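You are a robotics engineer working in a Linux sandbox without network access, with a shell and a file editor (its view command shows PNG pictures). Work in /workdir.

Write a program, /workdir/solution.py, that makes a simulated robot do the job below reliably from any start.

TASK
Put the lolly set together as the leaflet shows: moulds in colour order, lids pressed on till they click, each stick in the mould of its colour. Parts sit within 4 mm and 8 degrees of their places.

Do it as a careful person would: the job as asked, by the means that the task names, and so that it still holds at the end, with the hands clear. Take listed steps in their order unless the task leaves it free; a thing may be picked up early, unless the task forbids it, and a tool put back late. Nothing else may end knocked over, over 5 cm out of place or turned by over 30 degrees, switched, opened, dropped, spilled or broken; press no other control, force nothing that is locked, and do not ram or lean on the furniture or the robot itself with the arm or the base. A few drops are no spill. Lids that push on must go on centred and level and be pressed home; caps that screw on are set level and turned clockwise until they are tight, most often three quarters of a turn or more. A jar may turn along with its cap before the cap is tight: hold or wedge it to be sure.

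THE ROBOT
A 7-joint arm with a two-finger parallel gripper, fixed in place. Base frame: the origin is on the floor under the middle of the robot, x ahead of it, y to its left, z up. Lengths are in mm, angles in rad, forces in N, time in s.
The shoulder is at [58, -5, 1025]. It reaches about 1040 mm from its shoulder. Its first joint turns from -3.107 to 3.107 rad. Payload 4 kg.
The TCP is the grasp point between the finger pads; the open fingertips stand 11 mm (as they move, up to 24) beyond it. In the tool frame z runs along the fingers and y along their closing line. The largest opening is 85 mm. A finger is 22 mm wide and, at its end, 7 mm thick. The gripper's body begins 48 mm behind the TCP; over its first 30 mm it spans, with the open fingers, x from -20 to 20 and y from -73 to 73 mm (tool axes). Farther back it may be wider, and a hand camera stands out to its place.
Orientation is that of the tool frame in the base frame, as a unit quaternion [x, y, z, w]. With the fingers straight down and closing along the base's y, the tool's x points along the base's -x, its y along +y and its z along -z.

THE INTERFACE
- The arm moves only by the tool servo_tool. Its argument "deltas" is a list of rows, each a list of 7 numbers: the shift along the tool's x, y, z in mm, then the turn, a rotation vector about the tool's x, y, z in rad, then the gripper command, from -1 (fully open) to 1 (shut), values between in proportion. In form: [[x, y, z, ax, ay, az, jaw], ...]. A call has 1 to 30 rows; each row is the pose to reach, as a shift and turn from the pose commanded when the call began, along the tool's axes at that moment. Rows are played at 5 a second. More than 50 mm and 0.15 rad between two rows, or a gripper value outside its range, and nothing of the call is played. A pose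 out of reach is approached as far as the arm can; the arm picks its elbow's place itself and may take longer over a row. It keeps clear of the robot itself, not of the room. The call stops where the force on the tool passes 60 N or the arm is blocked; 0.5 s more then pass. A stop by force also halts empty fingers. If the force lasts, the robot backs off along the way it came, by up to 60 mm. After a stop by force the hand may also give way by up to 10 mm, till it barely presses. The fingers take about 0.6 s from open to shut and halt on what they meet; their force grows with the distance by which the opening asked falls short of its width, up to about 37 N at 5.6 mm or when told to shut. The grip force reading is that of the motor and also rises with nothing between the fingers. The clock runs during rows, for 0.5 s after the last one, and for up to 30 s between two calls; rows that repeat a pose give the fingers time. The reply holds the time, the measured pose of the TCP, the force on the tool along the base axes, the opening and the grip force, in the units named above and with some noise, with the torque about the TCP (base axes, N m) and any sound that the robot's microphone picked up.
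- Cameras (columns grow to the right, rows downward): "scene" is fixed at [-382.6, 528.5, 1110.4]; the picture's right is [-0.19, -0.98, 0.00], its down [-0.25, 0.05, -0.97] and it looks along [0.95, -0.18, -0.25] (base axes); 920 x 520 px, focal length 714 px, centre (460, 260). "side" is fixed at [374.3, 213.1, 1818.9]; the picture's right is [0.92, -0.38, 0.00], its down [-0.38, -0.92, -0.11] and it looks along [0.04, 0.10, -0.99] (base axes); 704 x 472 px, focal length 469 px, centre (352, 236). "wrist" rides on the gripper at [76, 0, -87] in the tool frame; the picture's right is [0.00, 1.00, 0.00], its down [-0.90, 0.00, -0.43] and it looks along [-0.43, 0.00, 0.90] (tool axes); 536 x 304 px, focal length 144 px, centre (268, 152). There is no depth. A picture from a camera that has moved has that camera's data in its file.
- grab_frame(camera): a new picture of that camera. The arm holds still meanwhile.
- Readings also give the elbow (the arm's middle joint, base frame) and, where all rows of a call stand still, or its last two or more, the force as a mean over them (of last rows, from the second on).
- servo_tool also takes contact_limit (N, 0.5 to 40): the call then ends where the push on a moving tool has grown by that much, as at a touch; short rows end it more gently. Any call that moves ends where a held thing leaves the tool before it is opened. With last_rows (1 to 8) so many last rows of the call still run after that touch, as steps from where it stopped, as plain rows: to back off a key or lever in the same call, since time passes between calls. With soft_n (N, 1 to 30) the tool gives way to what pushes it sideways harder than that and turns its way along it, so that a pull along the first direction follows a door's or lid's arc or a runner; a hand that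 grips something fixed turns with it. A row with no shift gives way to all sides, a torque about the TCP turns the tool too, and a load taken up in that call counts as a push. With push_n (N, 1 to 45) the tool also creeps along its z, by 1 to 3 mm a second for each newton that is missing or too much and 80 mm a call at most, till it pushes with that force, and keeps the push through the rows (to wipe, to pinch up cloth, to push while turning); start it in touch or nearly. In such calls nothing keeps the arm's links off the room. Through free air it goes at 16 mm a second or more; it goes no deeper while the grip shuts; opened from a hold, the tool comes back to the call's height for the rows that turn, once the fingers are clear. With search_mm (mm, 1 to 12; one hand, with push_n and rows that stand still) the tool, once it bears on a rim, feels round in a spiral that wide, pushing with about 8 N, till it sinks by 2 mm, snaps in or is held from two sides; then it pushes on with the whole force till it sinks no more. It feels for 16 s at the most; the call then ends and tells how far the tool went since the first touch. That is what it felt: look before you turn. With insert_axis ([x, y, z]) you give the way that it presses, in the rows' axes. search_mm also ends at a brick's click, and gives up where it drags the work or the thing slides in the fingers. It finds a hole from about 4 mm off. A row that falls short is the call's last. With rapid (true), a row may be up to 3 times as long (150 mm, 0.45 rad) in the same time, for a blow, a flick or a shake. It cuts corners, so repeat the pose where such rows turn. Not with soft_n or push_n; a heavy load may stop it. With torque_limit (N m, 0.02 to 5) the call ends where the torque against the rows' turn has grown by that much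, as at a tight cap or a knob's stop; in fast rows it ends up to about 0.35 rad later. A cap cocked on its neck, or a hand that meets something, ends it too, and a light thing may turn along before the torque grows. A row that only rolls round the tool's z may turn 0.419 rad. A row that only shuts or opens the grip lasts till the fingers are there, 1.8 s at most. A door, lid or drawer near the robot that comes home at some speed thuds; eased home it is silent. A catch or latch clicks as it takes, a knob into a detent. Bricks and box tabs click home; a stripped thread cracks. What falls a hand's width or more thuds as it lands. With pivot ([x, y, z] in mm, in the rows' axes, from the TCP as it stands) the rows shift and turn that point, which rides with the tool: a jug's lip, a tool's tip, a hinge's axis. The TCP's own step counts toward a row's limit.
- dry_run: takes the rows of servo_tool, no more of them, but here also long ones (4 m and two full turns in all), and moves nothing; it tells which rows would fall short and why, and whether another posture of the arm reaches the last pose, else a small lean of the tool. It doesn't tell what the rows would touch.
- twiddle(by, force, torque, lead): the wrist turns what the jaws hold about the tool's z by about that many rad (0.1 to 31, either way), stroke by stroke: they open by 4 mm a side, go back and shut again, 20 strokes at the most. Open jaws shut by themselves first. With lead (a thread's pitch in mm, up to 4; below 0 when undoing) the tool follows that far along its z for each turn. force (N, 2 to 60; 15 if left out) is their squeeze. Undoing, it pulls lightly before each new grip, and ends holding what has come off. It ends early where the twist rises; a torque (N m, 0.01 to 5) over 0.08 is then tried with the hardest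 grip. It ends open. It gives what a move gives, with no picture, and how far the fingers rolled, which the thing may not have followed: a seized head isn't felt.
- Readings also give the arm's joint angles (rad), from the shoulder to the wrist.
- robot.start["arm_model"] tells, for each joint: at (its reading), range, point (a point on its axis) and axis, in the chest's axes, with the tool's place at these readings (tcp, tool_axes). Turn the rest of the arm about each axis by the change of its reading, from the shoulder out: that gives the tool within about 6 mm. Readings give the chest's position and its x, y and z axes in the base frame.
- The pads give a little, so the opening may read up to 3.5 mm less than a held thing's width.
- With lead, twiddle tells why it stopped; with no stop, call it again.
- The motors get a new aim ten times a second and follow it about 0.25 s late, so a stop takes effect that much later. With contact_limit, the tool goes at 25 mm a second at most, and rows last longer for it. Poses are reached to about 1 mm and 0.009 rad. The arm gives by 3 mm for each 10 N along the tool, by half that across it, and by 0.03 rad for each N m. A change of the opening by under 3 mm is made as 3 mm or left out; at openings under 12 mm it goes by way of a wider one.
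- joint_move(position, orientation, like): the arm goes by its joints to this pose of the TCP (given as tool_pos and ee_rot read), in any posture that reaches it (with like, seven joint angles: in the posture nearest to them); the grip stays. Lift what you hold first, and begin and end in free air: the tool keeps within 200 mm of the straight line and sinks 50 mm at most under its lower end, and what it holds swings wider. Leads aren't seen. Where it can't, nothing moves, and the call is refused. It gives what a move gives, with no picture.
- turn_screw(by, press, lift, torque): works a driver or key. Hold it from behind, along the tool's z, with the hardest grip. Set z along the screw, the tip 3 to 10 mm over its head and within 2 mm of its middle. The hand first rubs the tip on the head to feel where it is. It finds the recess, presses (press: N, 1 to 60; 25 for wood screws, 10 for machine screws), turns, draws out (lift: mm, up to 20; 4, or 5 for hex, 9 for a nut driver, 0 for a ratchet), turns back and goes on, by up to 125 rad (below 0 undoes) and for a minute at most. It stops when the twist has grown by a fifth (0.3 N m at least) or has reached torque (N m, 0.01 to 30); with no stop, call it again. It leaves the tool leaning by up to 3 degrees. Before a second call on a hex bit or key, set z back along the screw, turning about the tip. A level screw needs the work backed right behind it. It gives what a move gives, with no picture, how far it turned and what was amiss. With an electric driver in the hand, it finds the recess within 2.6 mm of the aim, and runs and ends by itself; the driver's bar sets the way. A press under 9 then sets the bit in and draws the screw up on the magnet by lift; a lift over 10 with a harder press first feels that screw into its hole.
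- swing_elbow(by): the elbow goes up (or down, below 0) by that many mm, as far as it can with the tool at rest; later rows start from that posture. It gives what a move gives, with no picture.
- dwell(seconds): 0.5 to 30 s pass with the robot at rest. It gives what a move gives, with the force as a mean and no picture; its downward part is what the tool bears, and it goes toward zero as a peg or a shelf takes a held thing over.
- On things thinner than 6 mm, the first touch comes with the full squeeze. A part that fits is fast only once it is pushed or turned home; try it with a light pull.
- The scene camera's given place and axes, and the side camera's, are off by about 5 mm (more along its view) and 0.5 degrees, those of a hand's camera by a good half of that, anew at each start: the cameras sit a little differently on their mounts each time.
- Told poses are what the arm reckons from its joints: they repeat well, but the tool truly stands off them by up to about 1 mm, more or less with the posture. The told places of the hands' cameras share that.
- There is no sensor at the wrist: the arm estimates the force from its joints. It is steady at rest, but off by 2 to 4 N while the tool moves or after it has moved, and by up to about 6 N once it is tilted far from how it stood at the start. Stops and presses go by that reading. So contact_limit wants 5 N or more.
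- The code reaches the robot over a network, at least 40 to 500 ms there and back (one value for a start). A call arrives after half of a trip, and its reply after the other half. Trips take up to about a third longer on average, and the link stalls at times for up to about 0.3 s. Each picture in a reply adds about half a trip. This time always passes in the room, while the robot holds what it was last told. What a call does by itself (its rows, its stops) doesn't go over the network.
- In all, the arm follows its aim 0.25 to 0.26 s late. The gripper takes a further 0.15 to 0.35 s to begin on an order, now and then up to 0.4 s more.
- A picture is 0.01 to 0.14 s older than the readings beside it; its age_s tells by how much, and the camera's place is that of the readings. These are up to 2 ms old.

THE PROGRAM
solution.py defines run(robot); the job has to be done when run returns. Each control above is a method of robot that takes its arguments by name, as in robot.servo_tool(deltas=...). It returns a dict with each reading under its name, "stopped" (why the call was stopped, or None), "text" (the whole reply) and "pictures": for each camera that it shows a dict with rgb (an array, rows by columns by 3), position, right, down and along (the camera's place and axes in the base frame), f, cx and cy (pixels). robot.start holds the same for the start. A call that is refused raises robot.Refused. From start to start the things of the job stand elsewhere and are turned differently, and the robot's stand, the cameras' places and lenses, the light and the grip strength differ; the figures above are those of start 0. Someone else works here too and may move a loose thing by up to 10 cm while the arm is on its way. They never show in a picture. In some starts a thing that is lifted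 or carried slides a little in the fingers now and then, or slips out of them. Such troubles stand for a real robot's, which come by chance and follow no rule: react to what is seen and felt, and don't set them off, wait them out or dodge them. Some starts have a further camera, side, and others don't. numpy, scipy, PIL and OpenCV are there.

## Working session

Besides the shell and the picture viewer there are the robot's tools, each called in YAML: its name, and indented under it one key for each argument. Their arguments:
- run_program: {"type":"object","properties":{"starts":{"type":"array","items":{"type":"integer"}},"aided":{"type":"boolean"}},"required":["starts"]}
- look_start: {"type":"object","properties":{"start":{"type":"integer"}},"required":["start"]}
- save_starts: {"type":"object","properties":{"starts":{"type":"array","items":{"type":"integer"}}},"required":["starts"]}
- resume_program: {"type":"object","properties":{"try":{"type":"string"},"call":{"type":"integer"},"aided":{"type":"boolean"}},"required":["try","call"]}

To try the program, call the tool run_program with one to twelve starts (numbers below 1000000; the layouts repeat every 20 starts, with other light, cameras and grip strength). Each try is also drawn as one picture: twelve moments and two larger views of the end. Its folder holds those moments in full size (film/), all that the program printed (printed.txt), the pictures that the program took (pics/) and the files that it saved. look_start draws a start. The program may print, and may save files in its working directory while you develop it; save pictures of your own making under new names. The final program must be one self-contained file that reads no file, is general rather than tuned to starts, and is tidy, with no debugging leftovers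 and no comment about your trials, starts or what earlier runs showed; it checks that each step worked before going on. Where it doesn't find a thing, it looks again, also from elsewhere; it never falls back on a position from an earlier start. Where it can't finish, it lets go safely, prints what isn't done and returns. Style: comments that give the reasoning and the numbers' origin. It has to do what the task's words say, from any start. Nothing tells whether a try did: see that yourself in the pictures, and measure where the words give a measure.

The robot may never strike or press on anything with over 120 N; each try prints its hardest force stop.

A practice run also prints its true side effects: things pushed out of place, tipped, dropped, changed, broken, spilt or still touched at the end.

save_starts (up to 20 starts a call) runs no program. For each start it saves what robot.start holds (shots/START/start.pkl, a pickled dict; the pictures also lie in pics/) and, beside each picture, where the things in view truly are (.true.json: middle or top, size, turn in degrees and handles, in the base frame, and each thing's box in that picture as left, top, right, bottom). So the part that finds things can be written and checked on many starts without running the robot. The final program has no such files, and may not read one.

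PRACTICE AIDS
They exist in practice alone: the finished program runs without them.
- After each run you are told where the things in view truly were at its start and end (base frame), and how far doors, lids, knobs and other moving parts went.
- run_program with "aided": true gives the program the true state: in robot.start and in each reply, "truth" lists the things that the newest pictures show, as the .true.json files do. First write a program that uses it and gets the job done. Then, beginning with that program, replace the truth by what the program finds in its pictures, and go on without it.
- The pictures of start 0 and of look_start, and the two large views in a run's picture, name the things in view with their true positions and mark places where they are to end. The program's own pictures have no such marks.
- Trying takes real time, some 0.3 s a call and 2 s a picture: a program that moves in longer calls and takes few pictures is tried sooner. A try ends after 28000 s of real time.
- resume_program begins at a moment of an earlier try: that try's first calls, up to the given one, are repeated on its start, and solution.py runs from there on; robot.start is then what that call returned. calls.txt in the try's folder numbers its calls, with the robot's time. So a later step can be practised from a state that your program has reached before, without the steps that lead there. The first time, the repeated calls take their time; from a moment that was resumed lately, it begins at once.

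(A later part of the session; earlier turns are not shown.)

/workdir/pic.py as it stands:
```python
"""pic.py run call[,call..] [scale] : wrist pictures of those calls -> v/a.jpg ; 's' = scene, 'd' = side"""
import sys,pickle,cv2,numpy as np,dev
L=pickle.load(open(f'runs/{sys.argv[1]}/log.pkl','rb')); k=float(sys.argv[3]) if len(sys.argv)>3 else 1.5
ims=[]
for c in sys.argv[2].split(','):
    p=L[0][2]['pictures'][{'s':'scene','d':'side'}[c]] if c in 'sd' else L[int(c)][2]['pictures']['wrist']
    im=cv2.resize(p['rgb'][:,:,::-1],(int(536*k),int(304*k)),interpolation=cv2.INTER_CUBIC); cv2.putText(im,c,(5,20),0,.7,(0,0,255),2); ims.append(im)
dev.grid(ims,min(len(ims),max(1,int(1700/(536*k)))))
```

```bash
cd /workdir && python cl.py 028_start6545 125 330 "orange lolly mould" | grep -B1 "orange" | grep -v "^--" | cut -c1-120 | head -40; cat drop2.txt | grep -v "left 0" | cut -c1-260
```

```text
156 servo 5  [201.5 704.4 878.8] z[0.13, 0.08, -0.99] w48 F[-0. -1. -2.]  
      ('orange lolly mould', (201, 706, 840), -148, 1)
158 servo 30  [432.  363.8 904.7] z[0.01, 0.16, -0.99] w48 F[ 0. -1. -3.]  
      ('orange lolly mould', (432, 366, 866), -88, 0)
161 servo 3  [431.9 363.3 896. ] z[0.01, 0.16, -0.99] w48 F[ 0. -1. -2.]  
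      ('orange lolly mould', (432, 366, 857), -88, 0)
162 servo 13 6 [431.6 363.8 835. ] z[0.0, 0.16, -0.99] w48 F[ 0. -0.  1.] stopped in row 13: the force on the tool chan 
      ('orange lolly mould', (431, 366, 796), -88, 0)
5 L5 red stick t90 r574 rack 28: [S0y0>0 to None t90 s1.1 g5] [S0y0>0 to None t90 s2.9 g8] [S0y0>0 to None t90 s2.9 g8] [S0y0>0 to None t90 s2.9 g8] [S0y0>0 to None t90 s2.9 g8] [S0y0>0 to None t90 s2.9 g8] [S0y0>0 to None t90 s2.9 g8] [S0y0>0 to None t90 s2.9
8 L8 orange stick t90 r662 leaflet 8:.. [S1y0>0 to None t90 s2.7 g8] [S1y0>0 to None t90 s3.0 g8] [S1y0>0 to None t90 s3.0 g8] [S1y0>0 to None t90 s3.0 g8] [S1y0>0 to None t90 s3.0 g8] [S1y0>0 to None t90 s3.0 g8] [S1y0>0 to None t90 s3.0 g8] [S1y0>0 to None t
28 L8 orange stick t90 r743 block 19: [S3x9>9 to 2 t0 s5.4 g8] Ly24>24(s3.0 g5 a188).. [S1y16>16 to None t90 s2.0 g8] [S1y0>0 to None t90 s3.0 g8] [S1y0>0 to None t90 s3.0 g8] [S1y0>0 to None t90 s3.0 g8] [S1y0>0 to None t90 s3.0 g8] [S1y0>0 to None t90 s3.0 g
53 L13 green stick t90 r611 rack 5:... <the green stick can't be taken> left 1 worst 0s
```

```bash
cd /workdir && pkill -f t_drop.py; python cl.py 028_start6545 300 1500 "lolly mould" | grep -B1 "mould" | grep -v "^--" | cut -c1-120 | head -24;  awk '$1>=317 && $1<=482' runs/028_start6545/log.txt | grep "lean\|lid?\|gone.*sup 0.[01]\|mould.*sup 0.[0-3]\|trouble" | grep -v " hand " | cut -c1-150 | head -70
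```

```text
1439 servo 24  [687.1  50.2 791.9] z[0.33, -0.51, -0.8] w53 F[ 0.  0. -2.]  
      ('red lolly mould', (433, 315, 797), 92, 7) 
      ('orange lolly mould', (724, -5, 790), 125, 81)
1441 servo 2  [688.2  49.5 788. ] z[0.31, -0.47, -0.83] w53 F[-1. -0. -2.]  
      ('orange lolly mould', (725, -5, 783), 125, 78)
1442 servo 7 6 [688.   48.8 772. ] z[0.31, -0.47, -0.83] w53 F[-1.  1. -1.]  
      ('orange lolly mould', (725, -6, 766), 125, 78)
1443 servo 1  [687.8  48.7 772.1] z[0.31, -0.47, -0.83] w71 F[-1.  1. -0.]  
      ('orange lolly mould', (724, -5, 752), 133, 86)
317 trouble drop
338 lean lid 0 [ 0.1 -0.8 -1.1] 0.0 sup 0.83 seen 202 x [-0.26  0.25  0.21  0.    0.    0.  ]
338 lean orange mould 1 [ 0.3 -0.  -0.1] 0.01 sup 0.68 seen 168 x [ 0.47  0.15 -0.09 -0.01 -0.    0.01]
338 lean yellow mould 2 [-0.2 -1.4 -0.3] 0.02 sup 0.72 seen 201 x [ 0.73 -1.15 -0.3  -0.02 -0.01  0.  ]
338 lean green mould 3 [ 0.   0.5 -0.4] 0.0 sup 0.58 seen 158 x [ 0.22 -0.06 -0.37 -0.    0.    0.01]
338 lean blue mould 4 [ 0.6  1.3 -0.2] 0.01 sup 0.70 seen 220 x [ 0.25  0.64 -0.21  0.01 -0.   -0.  ]
338 lid? [578.1 281.  750.9] -> [577.5 278.8 755.1] 180 0.44 sup 0.55 seen 157 x [-0.55 -2.23  0.4  -0.   -0.    0.06]
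338 lid? [360.6 191.  746.9] -> [356.2 193.3 745.9] 97 0.18 sup 0.34 seen 47 x [-0.19  0.08  0.01  0.   -0.    0.  ]
338 lid? [  5.6 596.  746.9] -> [ -0.2 600.5 739.8] 33 0.11 sup 0.15 seen 122 x [-0.32  0.1   0.   -0.02  0.   -0.02]
338 lid? [498.1 938.5 750.9] -> [497.1 935.4 747.1] 16 0.1 sup 0.81 seen 6 x [-0.49 -0.66 -0.96 -0.   -0.01  0.01]
338 lid? [283.1 253.5 750.9] -> [284.4 255.6 750. ] 46 0.12 sup 0.31 seen 27 x [-0.09  0.22  0.04  0.   -0.01  0.  ]
338 lid? [393.1 398.5 812.9] -> [398.5 399.4 807. ] 44 0 sup 0.13 seen 138 x [ 0.44  0.49 -0.06  0.01  0.   -0.01]
338 lid? [393.1 351.  812.9] -> [394.2 350.7 813.2] 51 0.1 sup 0.13 seen 150 x [-0.02 -0.   -0.18  0.01 -0.   -0.  ]
338 lid? [460.6 401.  812.9] -> [463.  399.6 810.5] 96 0 sup 0.24 seen 133 x [ 0.29 -0.21  0.   -0.01  0.   -0.01]
338 lid? [398.1 443.5 812.9] -> [393.1 445.1 808.7] 39 0.15 sup 0.18 seen 199 x [-0.67 -0.01 -0.58  0.02  0.01  0.01]
338 lid? [458.1 353.5 812.9] -> [458.8 350.5 812.9] 101 0 sup 0.29 seen 117 x [ 0.57 -0.04  0.99 -0.01  0.01  0.01]
338 lid? [428.1 441.  816.9] -> [425.4 444.9 811.7] 4 0.28 sup 0.39 seen 105 x [-0.07 -0.09  0.15 -0.    0.   -0.  ]
338 lid? [428.1 391.  808.9] -> [424.3 393.6 807.1] 168 0 sup 0.41 seen 68 x [ 0.08  0.06  0.1  -0.   -0.    0.  ]
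338 lid? [425.6 541.  812.9] -> [424.6 535.3 815.4] 135 0 sup 0.20 seen 115 x [ 0.28  0.1  -0.2   0.    0.    0.01]
338 lid? [468.1 331.  812.9] -> [468.2 330.  812.7] 157 0.17 sup 0.23 seen 128 x [ 0.04  0.08  0.02 -0.    0.   -0.  ]
338 lid? [418.1 296.  812.9] -> [418.3 303.9 819. ] 132 0 sup 0.35 seen 57 x [0.22 0.59 0.36 0.   0.01 0.02]
338 lid? [453.1 541.  812.9] -> [452.4 539.2 822.5] 134 0 sup 0.25 seen 121 x [ 0.06  0.04  0.11  0.    0.   -0.  ]
338 lid? [408.1 491.  812.9] -> [413.4 492.  809.5] 170 0 sup 0.37 seen 109 x [ 0.    0.03 -0.01  0.    0.   -0.  ]
338 lid? [400.6 546.  812.9] -> [399.2 542.6 811.6] 146 0.15 sup 0.18 seen 169 x [0.   0.08 0.03 0.   0.   0.  ]
338 lid? [473.1 301.  812.9] -> [472.7 306.7 809.8] 154 0 sup 0.22 seen 174 x [-0.16  0.33  0.25  0.   -0.01  0.01]
338 lid? [413.1 383.5 812.9] -> [413.  381.  822.8] 90 0 sup 0.18 seen 110 x [ 0.17 -0.17  0.09  0.   -0.   -0.01]
338 lid? [458.1 321.  848.9] -> [460.4 318.4 857.2] 88 0.22 sup 0.27 seen 199 x [ 0.26 -0.11  0.15 -0.01 -0.    0.01]
338 lid? [420.6 321.  848.9] -> [422.2 323.8 841.4] 176 0 sup 0.36 seen 134 x [-0.05 -0.01 -0.07 -0.    0.    0.  ]
338 lid? [403.1 443.5 848.9] -> [403.4 446.1 840.5] 131 0.15 sup 0.18 seen 193 x [-0.09  0.01  0.08 -0.    0.   -0.  ]
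338 lid? [465.6 393.5 848.9] -> [464.  396.4 858.1] 96 0.19 sup 0.23 seen 221 x [0.   0.05 0.09 0.   0.   0.  ]
338 lid? [393.1 393.5 848.9] -> [392.9 395.4 848. ] 32 0.11 sup 0.13 seen 278 x [-0.25  0.14 -0.66 -0.01  0.   -0.01]
338 lid? [443.1 546.  848.9] -> [441.  544.9 850.7] 60 0.18 sup 0.21 seen 236 x [-0.25  0.04 -0.06  0.01 -0.02 -0.  ]
338 lid? [433.1 311.  844.9] -> [433.1 312.2 839.6] 0 0 sup 0.92 seen 160 x [ 0.14  0.01  0.01  0.   -0.   -0.  ]
338 lid? [438.1 428.5 852.9] -> [439.5 430.2 851.2] 174 0.19 sup 0.23 seen 192 x [-0.01 -0.05  0.04 -0.    0.   -0.  ]
338 lid? [438.1 398.5 852.9] -> [439.9 397.5 860.5] 136 0 sup 0.17 seen 238 x [ 0.   -0.08 -0.02  0.   -0.01 -0.  ]
338 lid? [428.1 366.  844.9] -> [430.6 364.7 853.1] 99 0 sup 0.13 seen 210 x [ 0.14 -0.06 -0.06  0.01 -0.    0.01]
338 lid? [438.1 336.  852.9] -> [440.1 335.6 855.2] 92 0.21 sup 0.25 seen 193 x [-0.27 -0.27  0.11 -0.01 -0.02  0.01]
338 lid? [435.6 446.  844.9] -> [439.6 447.  838.8] 179 0.21 sup 0.27 seen 147 x [ 0.05 -0.03 -0.18  0.    0.01 -0.01]
338 lid? [405.6 493.5 848.9] -> [403.8 492.8 846.3] 178 0.14 sup 0.16 seen 206 x [-0.05 -0.01 -0.06  0.    0.   -0.  ]
338 lid? [465.6 418.5 848.9] -> [459.6 417.1 855. ] 90 0.22 sup 0.27 seen 180 x [-1.21 -0.3  -0.17  0.02 -0.01  0.02]
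338 lid? [418.1 546.  848.9] -> [420.5 547.3 842.7] 153 0.19 sup 0.23 seen 201 x [-0.02  0.    0.06  0.   -0.01 -0.  ]
338 lid? [475.6 338.5 848.9] -> [479.  337.7 845.9] 157 0.16 sup 0.18 seen 227 x [ 0.27 -0.22 -0.08 -0.02  0.   -0.03]
338 lid? [400.6 336.  848.9] -> [403.7 333.2 855.3] 90 0.15 sup 0.18 seen 201 x [ 0.15 -0.1   0.06 -0.   -0.   -0.  ]
338 lid? [475.6 371.  848.9] -> [475.7 369.2 857.9] 141 0 sup 0.17 seen 162 x [-0.08  0.15 -0.05  0.   -0.01 -0.  ]
338 lid? [388.1 358.5 848.9] -> [386.8 357.2 847.2] 94 0.13 sup 0.15 seen 195 x [ 0.01 -0.05 -0.29  0.   -0.    0.  ]
338 lid? [463.1 531.  848.9] -> [461.3 529.9 855.7] 84 0.09 sup 0.11 seen 206 x [-0.    0.03 -0.   -0.    0.    0.  ]
338 lid? [418.1 398.5 848.9] -> [422.  395.9 846.8] 147 0.08 sup 0.10 seen 201 x [ 0.17 -0.09 -0.08 -0.   -0.    0.  ]
338 lid? [648.1 303.5 788.9] -> [645.8 299.8 787.3] 47 0.09 sup 0.11 seen 132 x [-0.01 -0.13 -0.6  -0.    0.02  0.01]
338 lid? [713.1 238.5 788.9] -> [709.  240.4 789. ] 132 0.16 sup 0.23 seen 101 x [-0.09 -0.05  0.13  0.    0.   -0.  ]
338 lid? [680.6 271.  788.9] -> [678.9 269.9 791. ] 51 0.1 sup 0.12 seen 140 x [-0.23 -0.2   0.11 -0.01  0.01 -0.01]
338 lid? [735.6 188.5 788.9] -> [735.9 189.6 791. ] 96 0.09 sup 0.11 seen 138 x [ 0.27 -0.47 -0.15  0.    0.    0.03]
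338 lid? [590.6 291.  788.9] -> [585.7 288.1 791.4] 172 0.18 sup 0.22 seen 185 x [-0.31 -0.15  0.12  0.    0.01  0.01]
338 lid? [703.1 213.5 784.9] -> [706.7 217.3 789.6] 91 0 sup 0.25 seen 69 x [ 0.84  0.22  0.5  -0.02  0.    0.04]
338 lid? [668.1 253.5 784.9] -> [669.  256.  790.7] 90 0.12 sup 0.20 seen 60 x [-0.13 -0.07 -0.32  0.01 -0.01  0.01]
348 lid? [578.1 281.  750.9] -> [577.8 278.9 754.7] 180 0.37 sup 0.45 seen 175 x [-0.29 -2.09 -0.01  0.   -0.    0.06]
348 lid? [498.1 938.5 750.9] -> [497.1 935.4 747.1] 16 0.1 sup 0.81 seen 6 x [-0.49 -0.66 -0.96 -0.   -0.01  0.01]
348 lid? [273.1 266.  750.9] -> [265.4 263.2 748.3] 133 0.26 sup 0.41 seen 75 x [-0.33  0.06 -0.03 -0.    0.    0.  ]
348 lid? [468.1 331.  812.9] -> [466.2 332.4 814.9] 40 0 sup 0.17 seen 210 x [-0.63  0.57 -0.35 -0.02  0.01  0.01]
348 lid? [398.1 443.5 812.9] -> [397.  445.1 806.3] 48 0.16 sup 0.20 seen 159 x [ 0.05 -0.06 -0.64  0.02  0.    0.02]
348 lid? [425.6 541.  812.9] -> [424.6 535.3 815.4] 135 0 sup 0.20 seen 115 x [ 0.28  0.1  -0.2   0.    0.    0.01]
348 lid? [393.1 341.  812.9] -> [391.6 337.5 811.5] 43 0.13 sup 0.16 seen 173 x [ 0.36  0.23 -0.23 -0.   -0.01 -0.01]
348 lid? [393.1 398.5 812.9] -> [392.4 400.3 821.8] 8 0.08 sup 0.10 seen 159 x [ 0.28 -0.27  0.56 -0.01 -0.    0.01]
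348 lid? [425.6 443.5 808.9] -> [423.  442.8 801.6] 158 0 sup 0.44 seen 57 x [ 0.05 -0.09 -0.13 -0.    0.   -0.01]
348 lid? [453.1 541.  812.9] -> [452.4 539.2 822.5] 134 0 sup 0.25 seen 121 x [ 0.06  0.04  0.11  0.    0.   -0.  ]
348 lid? [420.6 293.5 812.9] -> [418.7 294.  813.5] 136 0 sup 0.13 seen 142 x [ 0.19 -0.01  0.05 -0.    0.   -0.  ]
348 lid? [393.1 488.5 812.9] -> [393.6 487.3 813.3] 44 0 sup 0.16 seen 202 x [-0.21  0.17 -0.08  0.    0.    0.01]
348 lid? [400.6 546.  812.9] -> [399.2 542.6 811.6] 146 0.15 sup 0.18 seen 169 x [0.   0.08 0.03 0.   0.   0.  ]
348 lid? [470.6 383.5 812.9] -> [469.6 384.  822.2] 45 0 sup 0.11 seen 179 x [ 0.04  0.07  0.11  0.   -0.01  0.03]
348 lid? [445.6 341.  812.9] -> [446.5 336.6 813.7] 14 0.31 sup 0.40 seen 149 x [ 0.04 -0.37 -0.04  0.02 -0.    0.  ]
348 lid? [418.1 486.  812.9] -> [420.5 484.1 809. ] 163 0 sup 0.22 seen 87 x [ 0.16 -0.05 -0.07  0.   -0.   -0.  ]
```

```bash
cd /workdir && awk '$1>=1330 && $1<=1445' runs/028_start6545/log.txt | grep -v "lid?\| hand \| side \|gone\|confirm.*\(mould\|stick\)" | cut -c1-130 | head -40; python cl.py 028_start6545 1340 1441 "lid" | grep -B1 "lid" | grep -v "^--" | cut -c1-110 | head -50
```

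```text
1330 confirm lid 1 sup 0.95 seen 82 x [ 0.16 -0.05  0.77 -0.    0.01 -0.01]
1334 confirm lid 1 sup 0.84 seen 82 x [ 0.12  0.07 -0.51 -0.    0.02  0.  ]
1346 insert lid (0, 0) 0.0 [-1.   0.4  2.5] 13.0
1349 confirm lid 1 sup 0.52 seen 79 x [-0.8  -0.04 -1.31 -0.   -0.01 -0.  ]
1353 confirm lid 1 sup 0.51 seen 78 x [-1.15 -0.39 -0.76 -0.    0.02 -0.  ]
1364 insert lid (0, 0) 10.1 [-0.4 -0.8 -1.6] 29.0
1367 confirm lid 1 sup 0.71 seen 81 x [-0.35  0.   -0.41 -0.01  0.04 -0.01]
1371 confirm lid 1 sup 0.76 seen 67 x [ 0.42 -0.13 -0.21 -0.01  0.   -0.02]
1381 insert lid (0, 0) 0.1 [-0.7 -1.6  2.9] 53.0
1384 confirm lid 1 sup 0.68 seen 72 x [ 0.85 -0.41  0.52  0.    0.01 -0.  ]
1385 elbow [ 0.8  1.2 -0.3  0.9 -0.8  1.   1.9] [-0.2 -0.2  0.2]
1390 confirm lid 1 sup 0.84 seen 65 x [ 0.1   0.24 -0.61  0.02  0.03  0.  ]
1397   reply stopped in row 9: the held thing left the tool; the commanded pose is now the measured one []
1397 trouble the arm stopped on its way: stopped in row 9: the held thing left the tool; the commanded pose is now the measured on
1418 survey rack  8 sup 0.50 seen 526 x [-0.41 -0.15  0.15 -0.   -0.   -0.   -0.    0.   -0.    0.  ]
1418 lean lid 0 [ 0.3 -0.5 -1.3] 0.01 sup 0.87 seen 198 x [-0.05  0.47 -0.05 -0.01  0.    0.01]
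1418 lean lid 1 [-0.5 -1.  -1.3] 0.0 sup 0.75 seen 270 x [-0.02  0.08  0.02  0.   -0.   -0.  ]
1418 lean yellow mould 2 [-0.5 -1.1 -0.3] 0.01 sup 0.64 seen 211 x [ 0.4  -0.83 -0.32 -0.01 -0.01  0.  ]
1418 lean green mould 3 [-0.2  0.7  0.3] 0.0 sup 0.60 seen 171 x [ 0.    0.08  0.26 -0.   -0.    0.02]
1418 lean blue mould 4 [0.2 0.9 0.1] 0.0 sup 0.71 seen 198 x [-0.22  0.21  0.15 -0.    0.   -0.  ]
1418 confirm lid 8 sup 0.54 seen 139 x [ 0.33  0.49 -0.39 -0.    0.01 -0.01]
1420 elbow [ 1.4  0.6  0.3  1.4  0.1  0.8 -2.1] [-0.2 -0.6 -0.7]
1423 elbow [ 0.8  0.7 -0.3  1.3 -0.1  0.9 -0.5] [-0.2  0.1  0.1]
1428 elbow [ 0.8  0.7 -0.4  1.4  0.   0.7  2.1] [0.4 0.1 0.2]
1429 confirm lid 12 sup 0.58 seen 121 x [ 0.02  0.09 -0.2  -0.    0.    0.  ]
1432 confirm lid 1 sup 0.40 seen 62 x [-1.2   0.51 -0.13 -0.03 -0.01 -0.03]
1442 insert lid (0, 0) -1.5 [-1.3  1.3 -0.8] 34.0
1445 confirm lid 1 sup 0.93 seen 48 x [ 3.36 -0.24  0.07  0.05  0.03 -0.07]
1343 servo 4  [599.3 123.4 795.5] z[0.22, 0.05, -0.97] w53 F[-1. -1. -4.]  
      ('drip lid', (603, 125, 780), -167, 165)
1345 servo 2  [599.4 122.5 787.4] z[0.22, 0.05, -0.97] w53 F[ 2.  1. -0.]  
      ('drip lid', (603, 124, 772), -167, 165)
1346 servo 7 6 [599.5 123.1 773.5] z[0.22, 0.05, -0.97] w53 F[-1.  0.  2.]  
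      ('drip lid', (603, 124, 758), -167, 167)
1360 servo 30  [465.4 582.3 886.9] z[0.35, 0.06, -0.93] w53 F[-1. -2. -1.]  
      ('drip lid', (468, 588, 867), -46, 159)
1361 servo 14  [297.1 689.6 793.6] z[0.5, 0.08, -0.86] w53 F[-1. -1. -1.]  
      ('drip lid', (303, 691, 772), 10, 147)
1363 servo 2  [297.7 690.  786.9] z[0.48, 0.08, -0.88] w53 F[ 0. -2. -1.]  
      ('drip lid', (303, 692, 765), 10, 148)
1364 servo 7 6 [297.6 690.3 783.4] z[0.48, 0.08, -0.88] w53 F[-0. -1. -2.] stopped in row 5: the force on the 
      ('drip lid', (302, 692, 762), 10, 148)
1365 servo 1  [297.6 690.3 783.4] z[0.47, 0.08, -0.88] w71 F[-0. -0. -2.]  
      ('drip lid', (309, 693, 755), 10, 180)
1376 servo 5  [297.1 690.5 816. ] z[0.57, 0.07, -0.82] w53 F[-0. -0. -0.]  
      ('drip lid', (309, 693, 799), 10, 180)
1378 servo 15  [306.8 697.  798.8] z[-0.53, 0.59, -0.61] w53 F[-1. -2. -0.]  
      ('drip lid', (296, 709, 785), -28, 93)
1380 servo 3  [307.3 697.1 790.5] z[-0.53, 0.6, -0.6] w53 F[ 1. -1. -1.]  
      ('drip lid', (296, 710, 777), -7, 92)
1381 servo 7 6 [307.3 697.3 776.7] z[-0.54, 0.6, -0.59] w53 F[-1. -2.  3.]  
      ('drip lid', (296, 710, 763), -7, 91)
1382 servo 1  [307.4 696.9 775.4] z[-0.54, 0.6, -0.59] w71 F[-0. -1. -2.]  
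      ('drip lid', (297, 710, 762), -49, 90)
1394 servo 1  [300.4 705.8 777.1] z[-0.22, 0.23, -0.95] w53 F[-1.  0. -1.]  
      ('drip lid', (296, 710, 763), -135, 90)
1395 servo 5  [300.9 705.5 821.6] z[-0.22, 0.23, -0.95] w53 F[-0. -1. -3.]  
      ('drip lid', (297, 710, 807), -143, 90)
1396 grab_     
      ('drip lid', (297, 710, 807), -133, 90)
1397 servo 30  [396.1 614.7 850. ] z[-0.19, 0.13, -0.97] w44 F[ 1.  0. -1.] stopped in row 9: the held thing l
      ('drip lid', (355, 649, 755), -25, 180)
1437 servo 6  [431.2 354.  932.8] z[0.01, -0.65, -0.76] w53 F[ 0.  0. -3.]  
      ('drip lid', (431, 365, 909), 91, 0)
1439 servo 24  [687.1  50.2 791.9] z[0.33, -0.51, -0.8] w53 F[ 0.  0. -2.]  
      ('drip lid', (433, 310, 840), -88, 7) 
      ('drip lid', (701, 31, 797), -60, 81)
1441 servo 2  [688.2  49.5 788. ] z[0.31, -0.47, -0.83] w53 F[-1. -0. -2.]  
      ('drip lid', (702, 30, 792), -60, 78)
```

```bash
cd /workdir && awk '$1>=1418 && $1<=1432' runs/028_start6545/log.txt | grep "lid?" | awk '{ for(i=1;i<=NF;i++) if($i=="sup") m=$(i-1); if (m>0.27) print }' | cut -c1-130; awk '$1>=338 && $1<=400' runs/028_start6545/log.txt | grep "lid?" | awk '{ for(i=1;i<=NF;i++) if($i=="sup") m=$(i-1); if (m>0.29) print }' | cut -c1-130; grep -n "def right_side_up" -A32 src/e_find.py;  grep -n "def lid_spots" -A25 src/e_find.py; grep -n "def best_fit" -A14 src/*.py
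```

```text
1418 lid? [355.6 648.5 754.9] -> [356.1 649.3 754.6] 180 0.55 sup 0.70 seen 143 x [ 0.52  0.79 -0.12  0.   -0.    0.  ]
1429 lid? [440.6 343.5 812.9] -> [440.8 342.6 819.1] 88 0.34 sup 0.51 seen 77 x [-0.12  0.1   0.16  0.   -0.   -0.01]
1429 lid? [428.1 341.  852.9] -> [430.8 342.8 850.1] 170 0.31 sup 0.37 seen 197 x [ 0.21  0.01  0.   -0.    0.    0.  ]
338 lid? [578.1 281.  750.9] -> [577.5 278.8 755.1] 180 0.44 sup 0.55 seen 157 x [-0.55 -2.23  0.4  -0.   -0.    0.06]
348 lid? [578.1 281.  750.9] -> [577.8 278.9 754.7] 180 0.37 sup 0.45 seen 175 x [-0.29 -2.09 -0.01  0.   -0.    0.06]
348 lid? [445.6 341.  812.9] -> [446.5 336.6 813.7] 14 0.31 sup 0.40 seen 149 x [ 0.04 -0.37 -0.04  0.02 -0.    0.  ]
348 lid? [460.6 326.  848.9] -> [460.2 327.8 846.1] 135 0.3 sup 0.38 seen 149 x [ 0.01  0.05 -0.08  0.   -0.   -0.  ]
380 lid? [578.1 281.  750.9] -> [578.  279.  754.6] 180 0.45 sup 0.59 seen 128 x [-0.05 -1.99 -0.15 -0.   -0.    0.06]
380 lid? [143.1 403.5 746.9] -> [142.4 402.1 748.9] 9 0.3 sup 0.43 seen 92 x [-0.15 -0.24  0.02  0.   -0.   -0.01]
179:def right_side_up(place, views, others):
180-    """A lid's outline is the same both ways up. Its closed side is evenly bright; on its
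181-    hollow side the rim and the middle stand out from the shaded band between them."""
182-    votes = []
183-    for view, side in product(nearest_views(views, place), (1, -1)):
184-        sight = carry(inverse(place), view.eye[:3, 3])
185-        if side * sight[2] > 0.35 * norm(sight):
186-            rings = [carry(place, ring(14.65 - inset, 26.63 - inset, 0, side * 6.8)) for inset in (2, 4.5, 10)]
187-            rim, band, middle = (view.shade(np.linspace(a, np.roll(a, 1, 0), 12).reshape(-1, 3), others, 0.3)
188-                                 for a in rings)
189-            # Grain and sharpening make up to 7 per cent; from close by the hollow makes over 20.
190-            limit = np.interp(norm(sight), (170, 260), (0.15, 0.07))
191-            votes.append(side * (abs(rim - band) + abs(middle - band) - limit))
192-    LOG('side', place[:3, 3], np.array(votes) * 100)
193-    return place @ UPTURN if middling(votes) > 0 else place
194-
195-
196-class Silhouette:
197-    """The blots of one colour that lie on some points, to judge poses by."""
198-
199-    def __init__(self, views, label, points, radius, others):
200-        self.windows = []
201-        middle = points.mean(0)
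202-        for view in views:
203-            uv = np.round(view.pixels(points)[view.labels(points) == label]).astype(int)
204-            if not len(uv):
205-                continue
206-            frame = view.pixels(middle + box(*[both(radius)] * 3))
207-            low, high = (np.clip(corner, 0, view.size).astype(int) for corner in (frame.min(0), frame.max(0) + 1))
208-            window = np.s_[low[1]:high[1], low[0]:high[0]]
209-            labels = view.framed[1:-1, 1:-1]
210-            blots = ndimage.label(labels == label)[0]
211-            blot = np.isin(blots[window], blots[uv[:, 1], uv[:, 0]])
166:def lid_spots(plan, height, allowed):
167-    """Places where a lid may lie with its middle at about that height. Right way up it is
168-    whiter than its surroundings; upside down it is grey, and only its outline tells."""
169-    white = plan.blend(height + 7, lambda view, points: sample(view.whiteness, view.pixels(points)))
170-    within = allowed(plan.level(height + 7)) & (white > 1)
171-    white = np.where(within, white - middling(white[within][::7]), 0)
172-    patches = plan.patch(white, LID.solids[0], 7, np.arange(0, np.pi, 0.13), height, 16, 24.0)
173-    outlines = sorted((match for up in (-4, 4) for match in plan.outline(LID, height + up, 6, 24.0, within)),
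174-                      key=first, reverse=True)
175-    patches = [place for score, place in patches if score > 0.1]
176-    return patches[:6] + [place for score, place in outlines[:8] if score > 0.25] + patches[6:]
177-
178-
179-def right_side_up(place, views, others):
180-    """A lid's outline is the same both ways up. Its closed side is evenly bright; on its
181-    hollow side the rim and the middle stand out from the shaded band between them."""
182-    votes = []
183-    for view, side in product(nearest_views(views, place), (1, -1)):
184-        sight = carry(inverse(place), view.eye[:3, 3])
185-        if side * sight[2] > 0.35 * norm(sight):
186-            rings = [carry(place, ring(14.65 - inset, 26.63 - inset, 0, side * 6.8)) for inset in (2, 4.5, 10)]
187-            rim, band, middle = (view.shade(np.linspace(a, np.roll(a, 1, 0), 12).reshape(-1, 3), others, 0.3)
188-                                 for a in rings)
189-            # Grain and sharpening make up to 7 per cent; from close by the hollow makes over 20.
190-            limit = np.interp(norm(sight), (170, 260), (0.15, 0.07))
191-            votes.append(side * (abs(rim - band) + abs(middle - band) - limit))
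src/e_find.py:148:def best_fit(shape, label, views, guesses, others):
src/e_find.py-149-    """Fits each guess with all six freedoms, and polishes the one that meets most edges."""
src/e_find.py-150-    near = nearest_views(views, guesses[0])
src/e_find.py-151-    fits = [fit_pose(shape, label, near, guess, (6, 5, 0.12, 0.15), others, (4, 3, 2)) for guess in guesses]
src/e_find.py-152-    best = max(fits, key=lambda fit: fit.support)
src/e_find.py-153-    return fit_pose(shape, label, near, best.pose, (3, 3, 0.06, 0.06), others, (2, 1.5, 1.2))
src/e_find.py-154-
src/e_find.py-155-
src/e_find.py-156-def find_leaflet(plan, wood, table, toward):
src/e_find.py-157-    """Its lower edge is the one straight line of that length with wood before it and
src/e_find.py-158-    beside it, and none behind it. It faces the robot, give or take 0.8 rad."""
src/e_find.py-159-    x, y = (a.ravel() for a in np.meshgrid(np.arange(-232, 233, 2.0), np.arange(-21, 44, 2.0)))
src/e_find.py-160-    sheet, front = (abs(x) < 210) & (y > 0), (abs(x) < 210) & (y < 0)
src/e_find.py-161-    sides = (abs(x) > 212) & (y < 20)
src/e_find.py-162-    weights = 0.35 * front / front.sum() + 0.2 * sides / sides.sum() - 0.45 * sheet / sheet.sum()
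```

```bash
cd /workdir && cat src/c_vision.py | sed -n 60,203p
```

```text
        self.framed = np.pad(np.where(covered, np.uint8(HAND), self.label), 1, constant_values=HAND)

    def cover(self, corner_sets):
        """A mask of the pixels that these convex bodies take up."""
        mask = np.zeros(self.label.shape, np.uint8)
        for corners in corner_sets:
            cv2.fillConvexPoly(mask, cv2.convexHull(np.round(self.pixels(corners)).astype(np.int32)), 1)
        return mask

    def project(self, local):
        return local[..., :2] / np.maximum(local[..., 2:], 5.0) * self.focal + self.centre

    def pixels(self, points):
        return self.project(carry(self.back, points))

    def labels(self, points):
        """The label at each point's pixel; HAND where the hand or the frame hides it."""
        uv = np.clip(np.round(self.pixels(points)), -1, self.size).astype(np.int32) + 1
        return self.framed[uv[..., 1], uv[..., 0]]

    def shade(self, points, others, share):
        """The middling whiteness at the points, or nan if less than that share is in sight."""
        seen = (self.labels(points) != HAND) & ~hidden(self.eye[:3, 3], points, others)
        return np.median(sample(self.whiteness, self.pixels(points[None, seen]))) if seen.mean() > share else np.nan

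    def on_plane(self, uv, height):
        """Where the pixels' sight lines meet a level plane."""
        rays = np.c_[(np.asarray(uv) - self.centre) / self.focal, np.ones(len(uv))] @ self.eye[:3, :3].T
        return self.eye[:3, 3] + rays * ((height - self.eye[2, 3]) / np.minimum(rays[:, 2:], -1e-3))


def sample(image, uv, how=cv2.INTER_LINEAR):
    return cv2.remap(image, uv.astype(np.float32), None, how, borderMode=cv2.BORDER_REPLICATE)


def hidden(eye, points, bodies):
    """Which points are behind any of the (pose, solids) bodies."""
    result = np.zeros(len(points), bool)
    if not len(points):
        return result
    middle = points.mean(0)
    spread, ray = norm(points - middle, axis=1).max(), middle - eye
    for place, solids in bodies:
        back = inverse(place)
        for solid in solids:
            centre = carry(place, solid.middle) - eye
            nearest = ray * np.clip(centre @ ray / (ray @ ray), 0, 1)
            if norm(centre - nearest) < solid.radius + spread:
                result |= solid.hides(carry(back, eye), carry(back, points))
    return result


def find_edges(shape, label, view, place, others, reach):
    """For each edge point in sight, the likeliest edge across it within `reach` pixels.
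    Returns the points, their image normals, the edges' pixels, strengths and weights."""
    eye = view.eye[:3, 3]
    sight = carry(inverse(place), eye) - shape.points
    sight /= norm(sight, axis=1)[:, None]
    one, two = (sight * shape.face1).sum(1), (sight * shape.face2).sum(1)
    outline = one * two < 0
    index = np.flatnonzero(outline | (shape.crease & (np.minimum(one, two) > 0.15)))
    local = view.back @ place
    uv = view.project(carry(local, shape.points[index]))
    keep = ((uv > 3) & (uv < view.size - 4)).all(1) & (carry(local, shape.points[index])[:, 2] > 25)
    keep &= ~hidden(eye, carry(place, shape.points[index]),
                    [(place, shape.solids), (view.tool, view.hand), *others])
    index, uv = index[keep], uv[keep]
    if len(index) < 3:
        return None
    along = view.project(carry(local, shape.points[index] + shape.along[index])) - uv
    scale = np.maximum(norm(along, axis=1), 1e-6)
    along /= scale[:, None]
    normal = along[:, ::-1] * [1, -1]
    normal *= np.where(((uv - view.project(carry(local, shape.inside[index]))) * normal).sum(1) < 0, -1, 1)[:, None]

    steps = np.arange(-np.ceil(reach) - 2, np.ceil(reach) + 2.1, 0.5)
    line = uv[:, None] + normal[:, None] * steps[:, None]
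    profile = sum(sample(view.tones, line + along[:, None] * side) for side in (-1, 0, 1)) / 3
    slope = profile[:, 2:] - profile[:, :-2]
    coloured, mark = label < GREY, shape.mark[index, None]
    # Shadows and highlights hug a coloured thing's outline, so go mostly by colour there.
    strength = norm(slope * [0.4 if coloured else 1, 1.5, 1.5], axis=2)
    strength = np.where(mark, np.maximum(slope[..., 0], 0), strength)
    own = (sample(view.label, line, cv2.INTER_NEAREST) == label).astype(float)
    inner = (own[:, :-6] + own[:, 1:-5]) / 2
    outer = (own[:, 6:] + own[:, 5:-1]) / 2
    gate = 0.2 + 0.8 * inner * (np.where(mark, 1, 1 - outer) if coloured else 1)
    left, middle, right = strength[:, 1:-3], strength[:, 2:-2], strength[:, 3:-1]
    steps = steps[3:-3]
    merit = np.where((middle >= left) & (middle > right), np.sqrt(middle) * gate, 0) * np.exp(-(steps / reach) ** 2)
    best = np.arange(len(index)), merit.argmax(1)
    bend = np.minimum(left[best] - 2 * middle[best] + right[best], -1e-6)
    offset = steps[best[1]] + 0.25 * np.clip((left[best] - right[best]) / bend, -1, 1)
    # Grain gives slopes up to about 4 grey levels a pixel; 14 is a plain edge.
    firm = np.clip((middle[best] - 4) / 10, 0, 1) * gate[best] * (merit[best] > 0)
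    return shape.points[index], normal, uv + normal * offset[:, None], firm, np.minimum(scale, 1.0)


class Fit:
    """Moves a shape until its edges lie on those of the pictures.

    `place(x, view)` gives the shape's pose for the numbers x, which start at 0 and
    are expected within `spread`. `support` is the share of edges that were met.
    """

    def __init__(self, shape, label, views, place, spread, others=(), reaches=(4, 3, 2, 1.5, 1.2)):
        spread = np.array(spread, float)
        self.x, self.support, self.seen, self.sigma = np.zeros(len(spread)), 0.0, 0.0, spread
        for reach in reaches:
            found = [(v, find_edges(shape, label, v, place(self.x, v), others, reach)) for v in views]
            found = [(v, edges) for v, edges in found if edges]
            if not found:
                return
            firm, weight = (np.concatenate([edges[k] for _, edges in found]) for k in (3, 4))

            def misses(x):
                return np.concatenate([
                    ((v.project(carry(v.back @ place(x, v), points)) - target) * normal).sum(1)
                    for v, (points, normal, target, _, _) in found])

            miss = misses(self.x)
            slopes = np.array([(misses(self.x + step) - miss) * 100 for step in np.diag(spread / 100)]).T
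            move = np.zeros(len(spread))
            for width in (reach, reach / 2, reach / 3):
                # Neighbouring points err together, so each counts as good to 0.7 pixel only.
                trust = firm * weight / (1 + ((miss + slopes @ move) / width) ** 2) ** 2 / 0.7 ** 2
                normal_matrix = slopes.T @ (slopes * trust[:, None]) + np.eye(len(spread))
                move = -np.linalg.solve(normal_matrix, slopes.T @ (trust * miss) + self.x / spread)
            self.x = self.x + move * spread
            self.miss = miss + slopes @ move
            self.seen = weight.sum()
            self.support = (firm * weight * np.exp(-(self.miss / 0.8) ** 2)).sum() / self.seen
            self.sigma = np.sqrt(np.diag(np.linalg.inv(normal_matrix))) * spread


def fit_pose(shape, label, views, start, spread, others=(), reaches=(4, 3, 2, 1.5, 1.2)):
    """Fit a thing at rest. `spread` is (sideways, height, tilt, yaw), in the base's axes."""
    def place(x, _=None):
        return shift(*start[:3, 3]) @ nudge(x) @ pose(start[:3, :3])

    side, height, tilt, yaw = spread
    fit = Fit(shape, label, views, place, (side, side, height, tilt, tilt, yaw), others, reaches)
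    fit.pose = place(fit.x)
    return fit
```

```bash
cd /workdir && awk '$1==1429' runs/028_start6545/log.txt | grep "lid?\|side" | head -5 | cut -c1-150;  awk '$1>=338 && $1<=400' runs/028_start6545/log.txt | grep "confirm lid" | cut -c1-100; python cl.py 028_start6545 305 330 "lid" | grep "lid" | cut -c1-110; python pic.py 028_start6545 1421,1424,1426,1429 1.5
```

```text
1429 side [356.2 647.  753.1] [-16.2 -23.2  -3.   -8.4]
1429 lid? [356.1 649.3 754.6] -> [356.2 647.  753.1] 173 0 sup 0.70 seen 178 x [-0.28 -0.46  0.17 -0.02 -0.    0.  ]
1429 side [336.8 190.9 747.1] [ 1.1 -6.5]
1429 lid? [338.1 191.  746.9] -> [336.8 190.9 747.1] 16 0.19 sup 0.40 seen 36 x [ 0.07 -0.08  0.01 -0.   -0.   -0.01]
1429 side [242.8 287.2 760.8] []
338 confirm lid 8 sup 0.49 seen 183 x [ 0.34  1.15  0.2   0.   -0.01 -0.01]
338 confirm lid 8 sup 0.88 seen 180 x [-0.22  0.26 -0.13  0.01  0.01  0.  ]
338 confirm lid 8 sup 0.80 seen 204 x [-0.3   0.34 -0.13  0.   -0.    0.  ]
348 confirm lid 12 sup 0.48 seen 158 x [ 0.1   0.17 -0.39 -0.   -0.01 -0.  ]
348 confirm lid 12 sup 0.89 seen 174 x [0.26 0.07 0.72 0.01 0.01 0.  ]
348 confirm lid 12 sup 0.81 seen 219 x [ 0.18 -0.04 -0.21 -0.   -0.01 -0.  ]
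380 confirm lid 8 sup 0.15 seen 117 x [ 1.07  1.07 -0.08 -0.    0.   -0.  ]
380 confirm lid 8 sup 0.85 seen 146 x [ 0.11 -0.28 -1.14 -0.01  0.    0.  ]
380 confirm lid 8 sup 0.85 seen 194 x [ 0.19  0.14  0.07  0.01 -0.01  0.01]
390 confirm lid 12 sup 0.50 seen 156 x [-0.39 -0.15 -0.05  0.   -0.01 -0.01]
390 confirm lid 12 sup 0.86 seen 196 x [-0.01 -0.08  0.15  0.   -0.01 -0.  ]
390 confirm lid 12 sup 0.84 seen 223 x [ 0.   -0.17  0.12  0.   -0.   -0.01]
      ('drip lid', (574, 195, 800), -47, 0)
      ('drip lid', (566, 282, 815), -3, 0)
      ('drip lid', (572, 274, 769), -18, 0)
```

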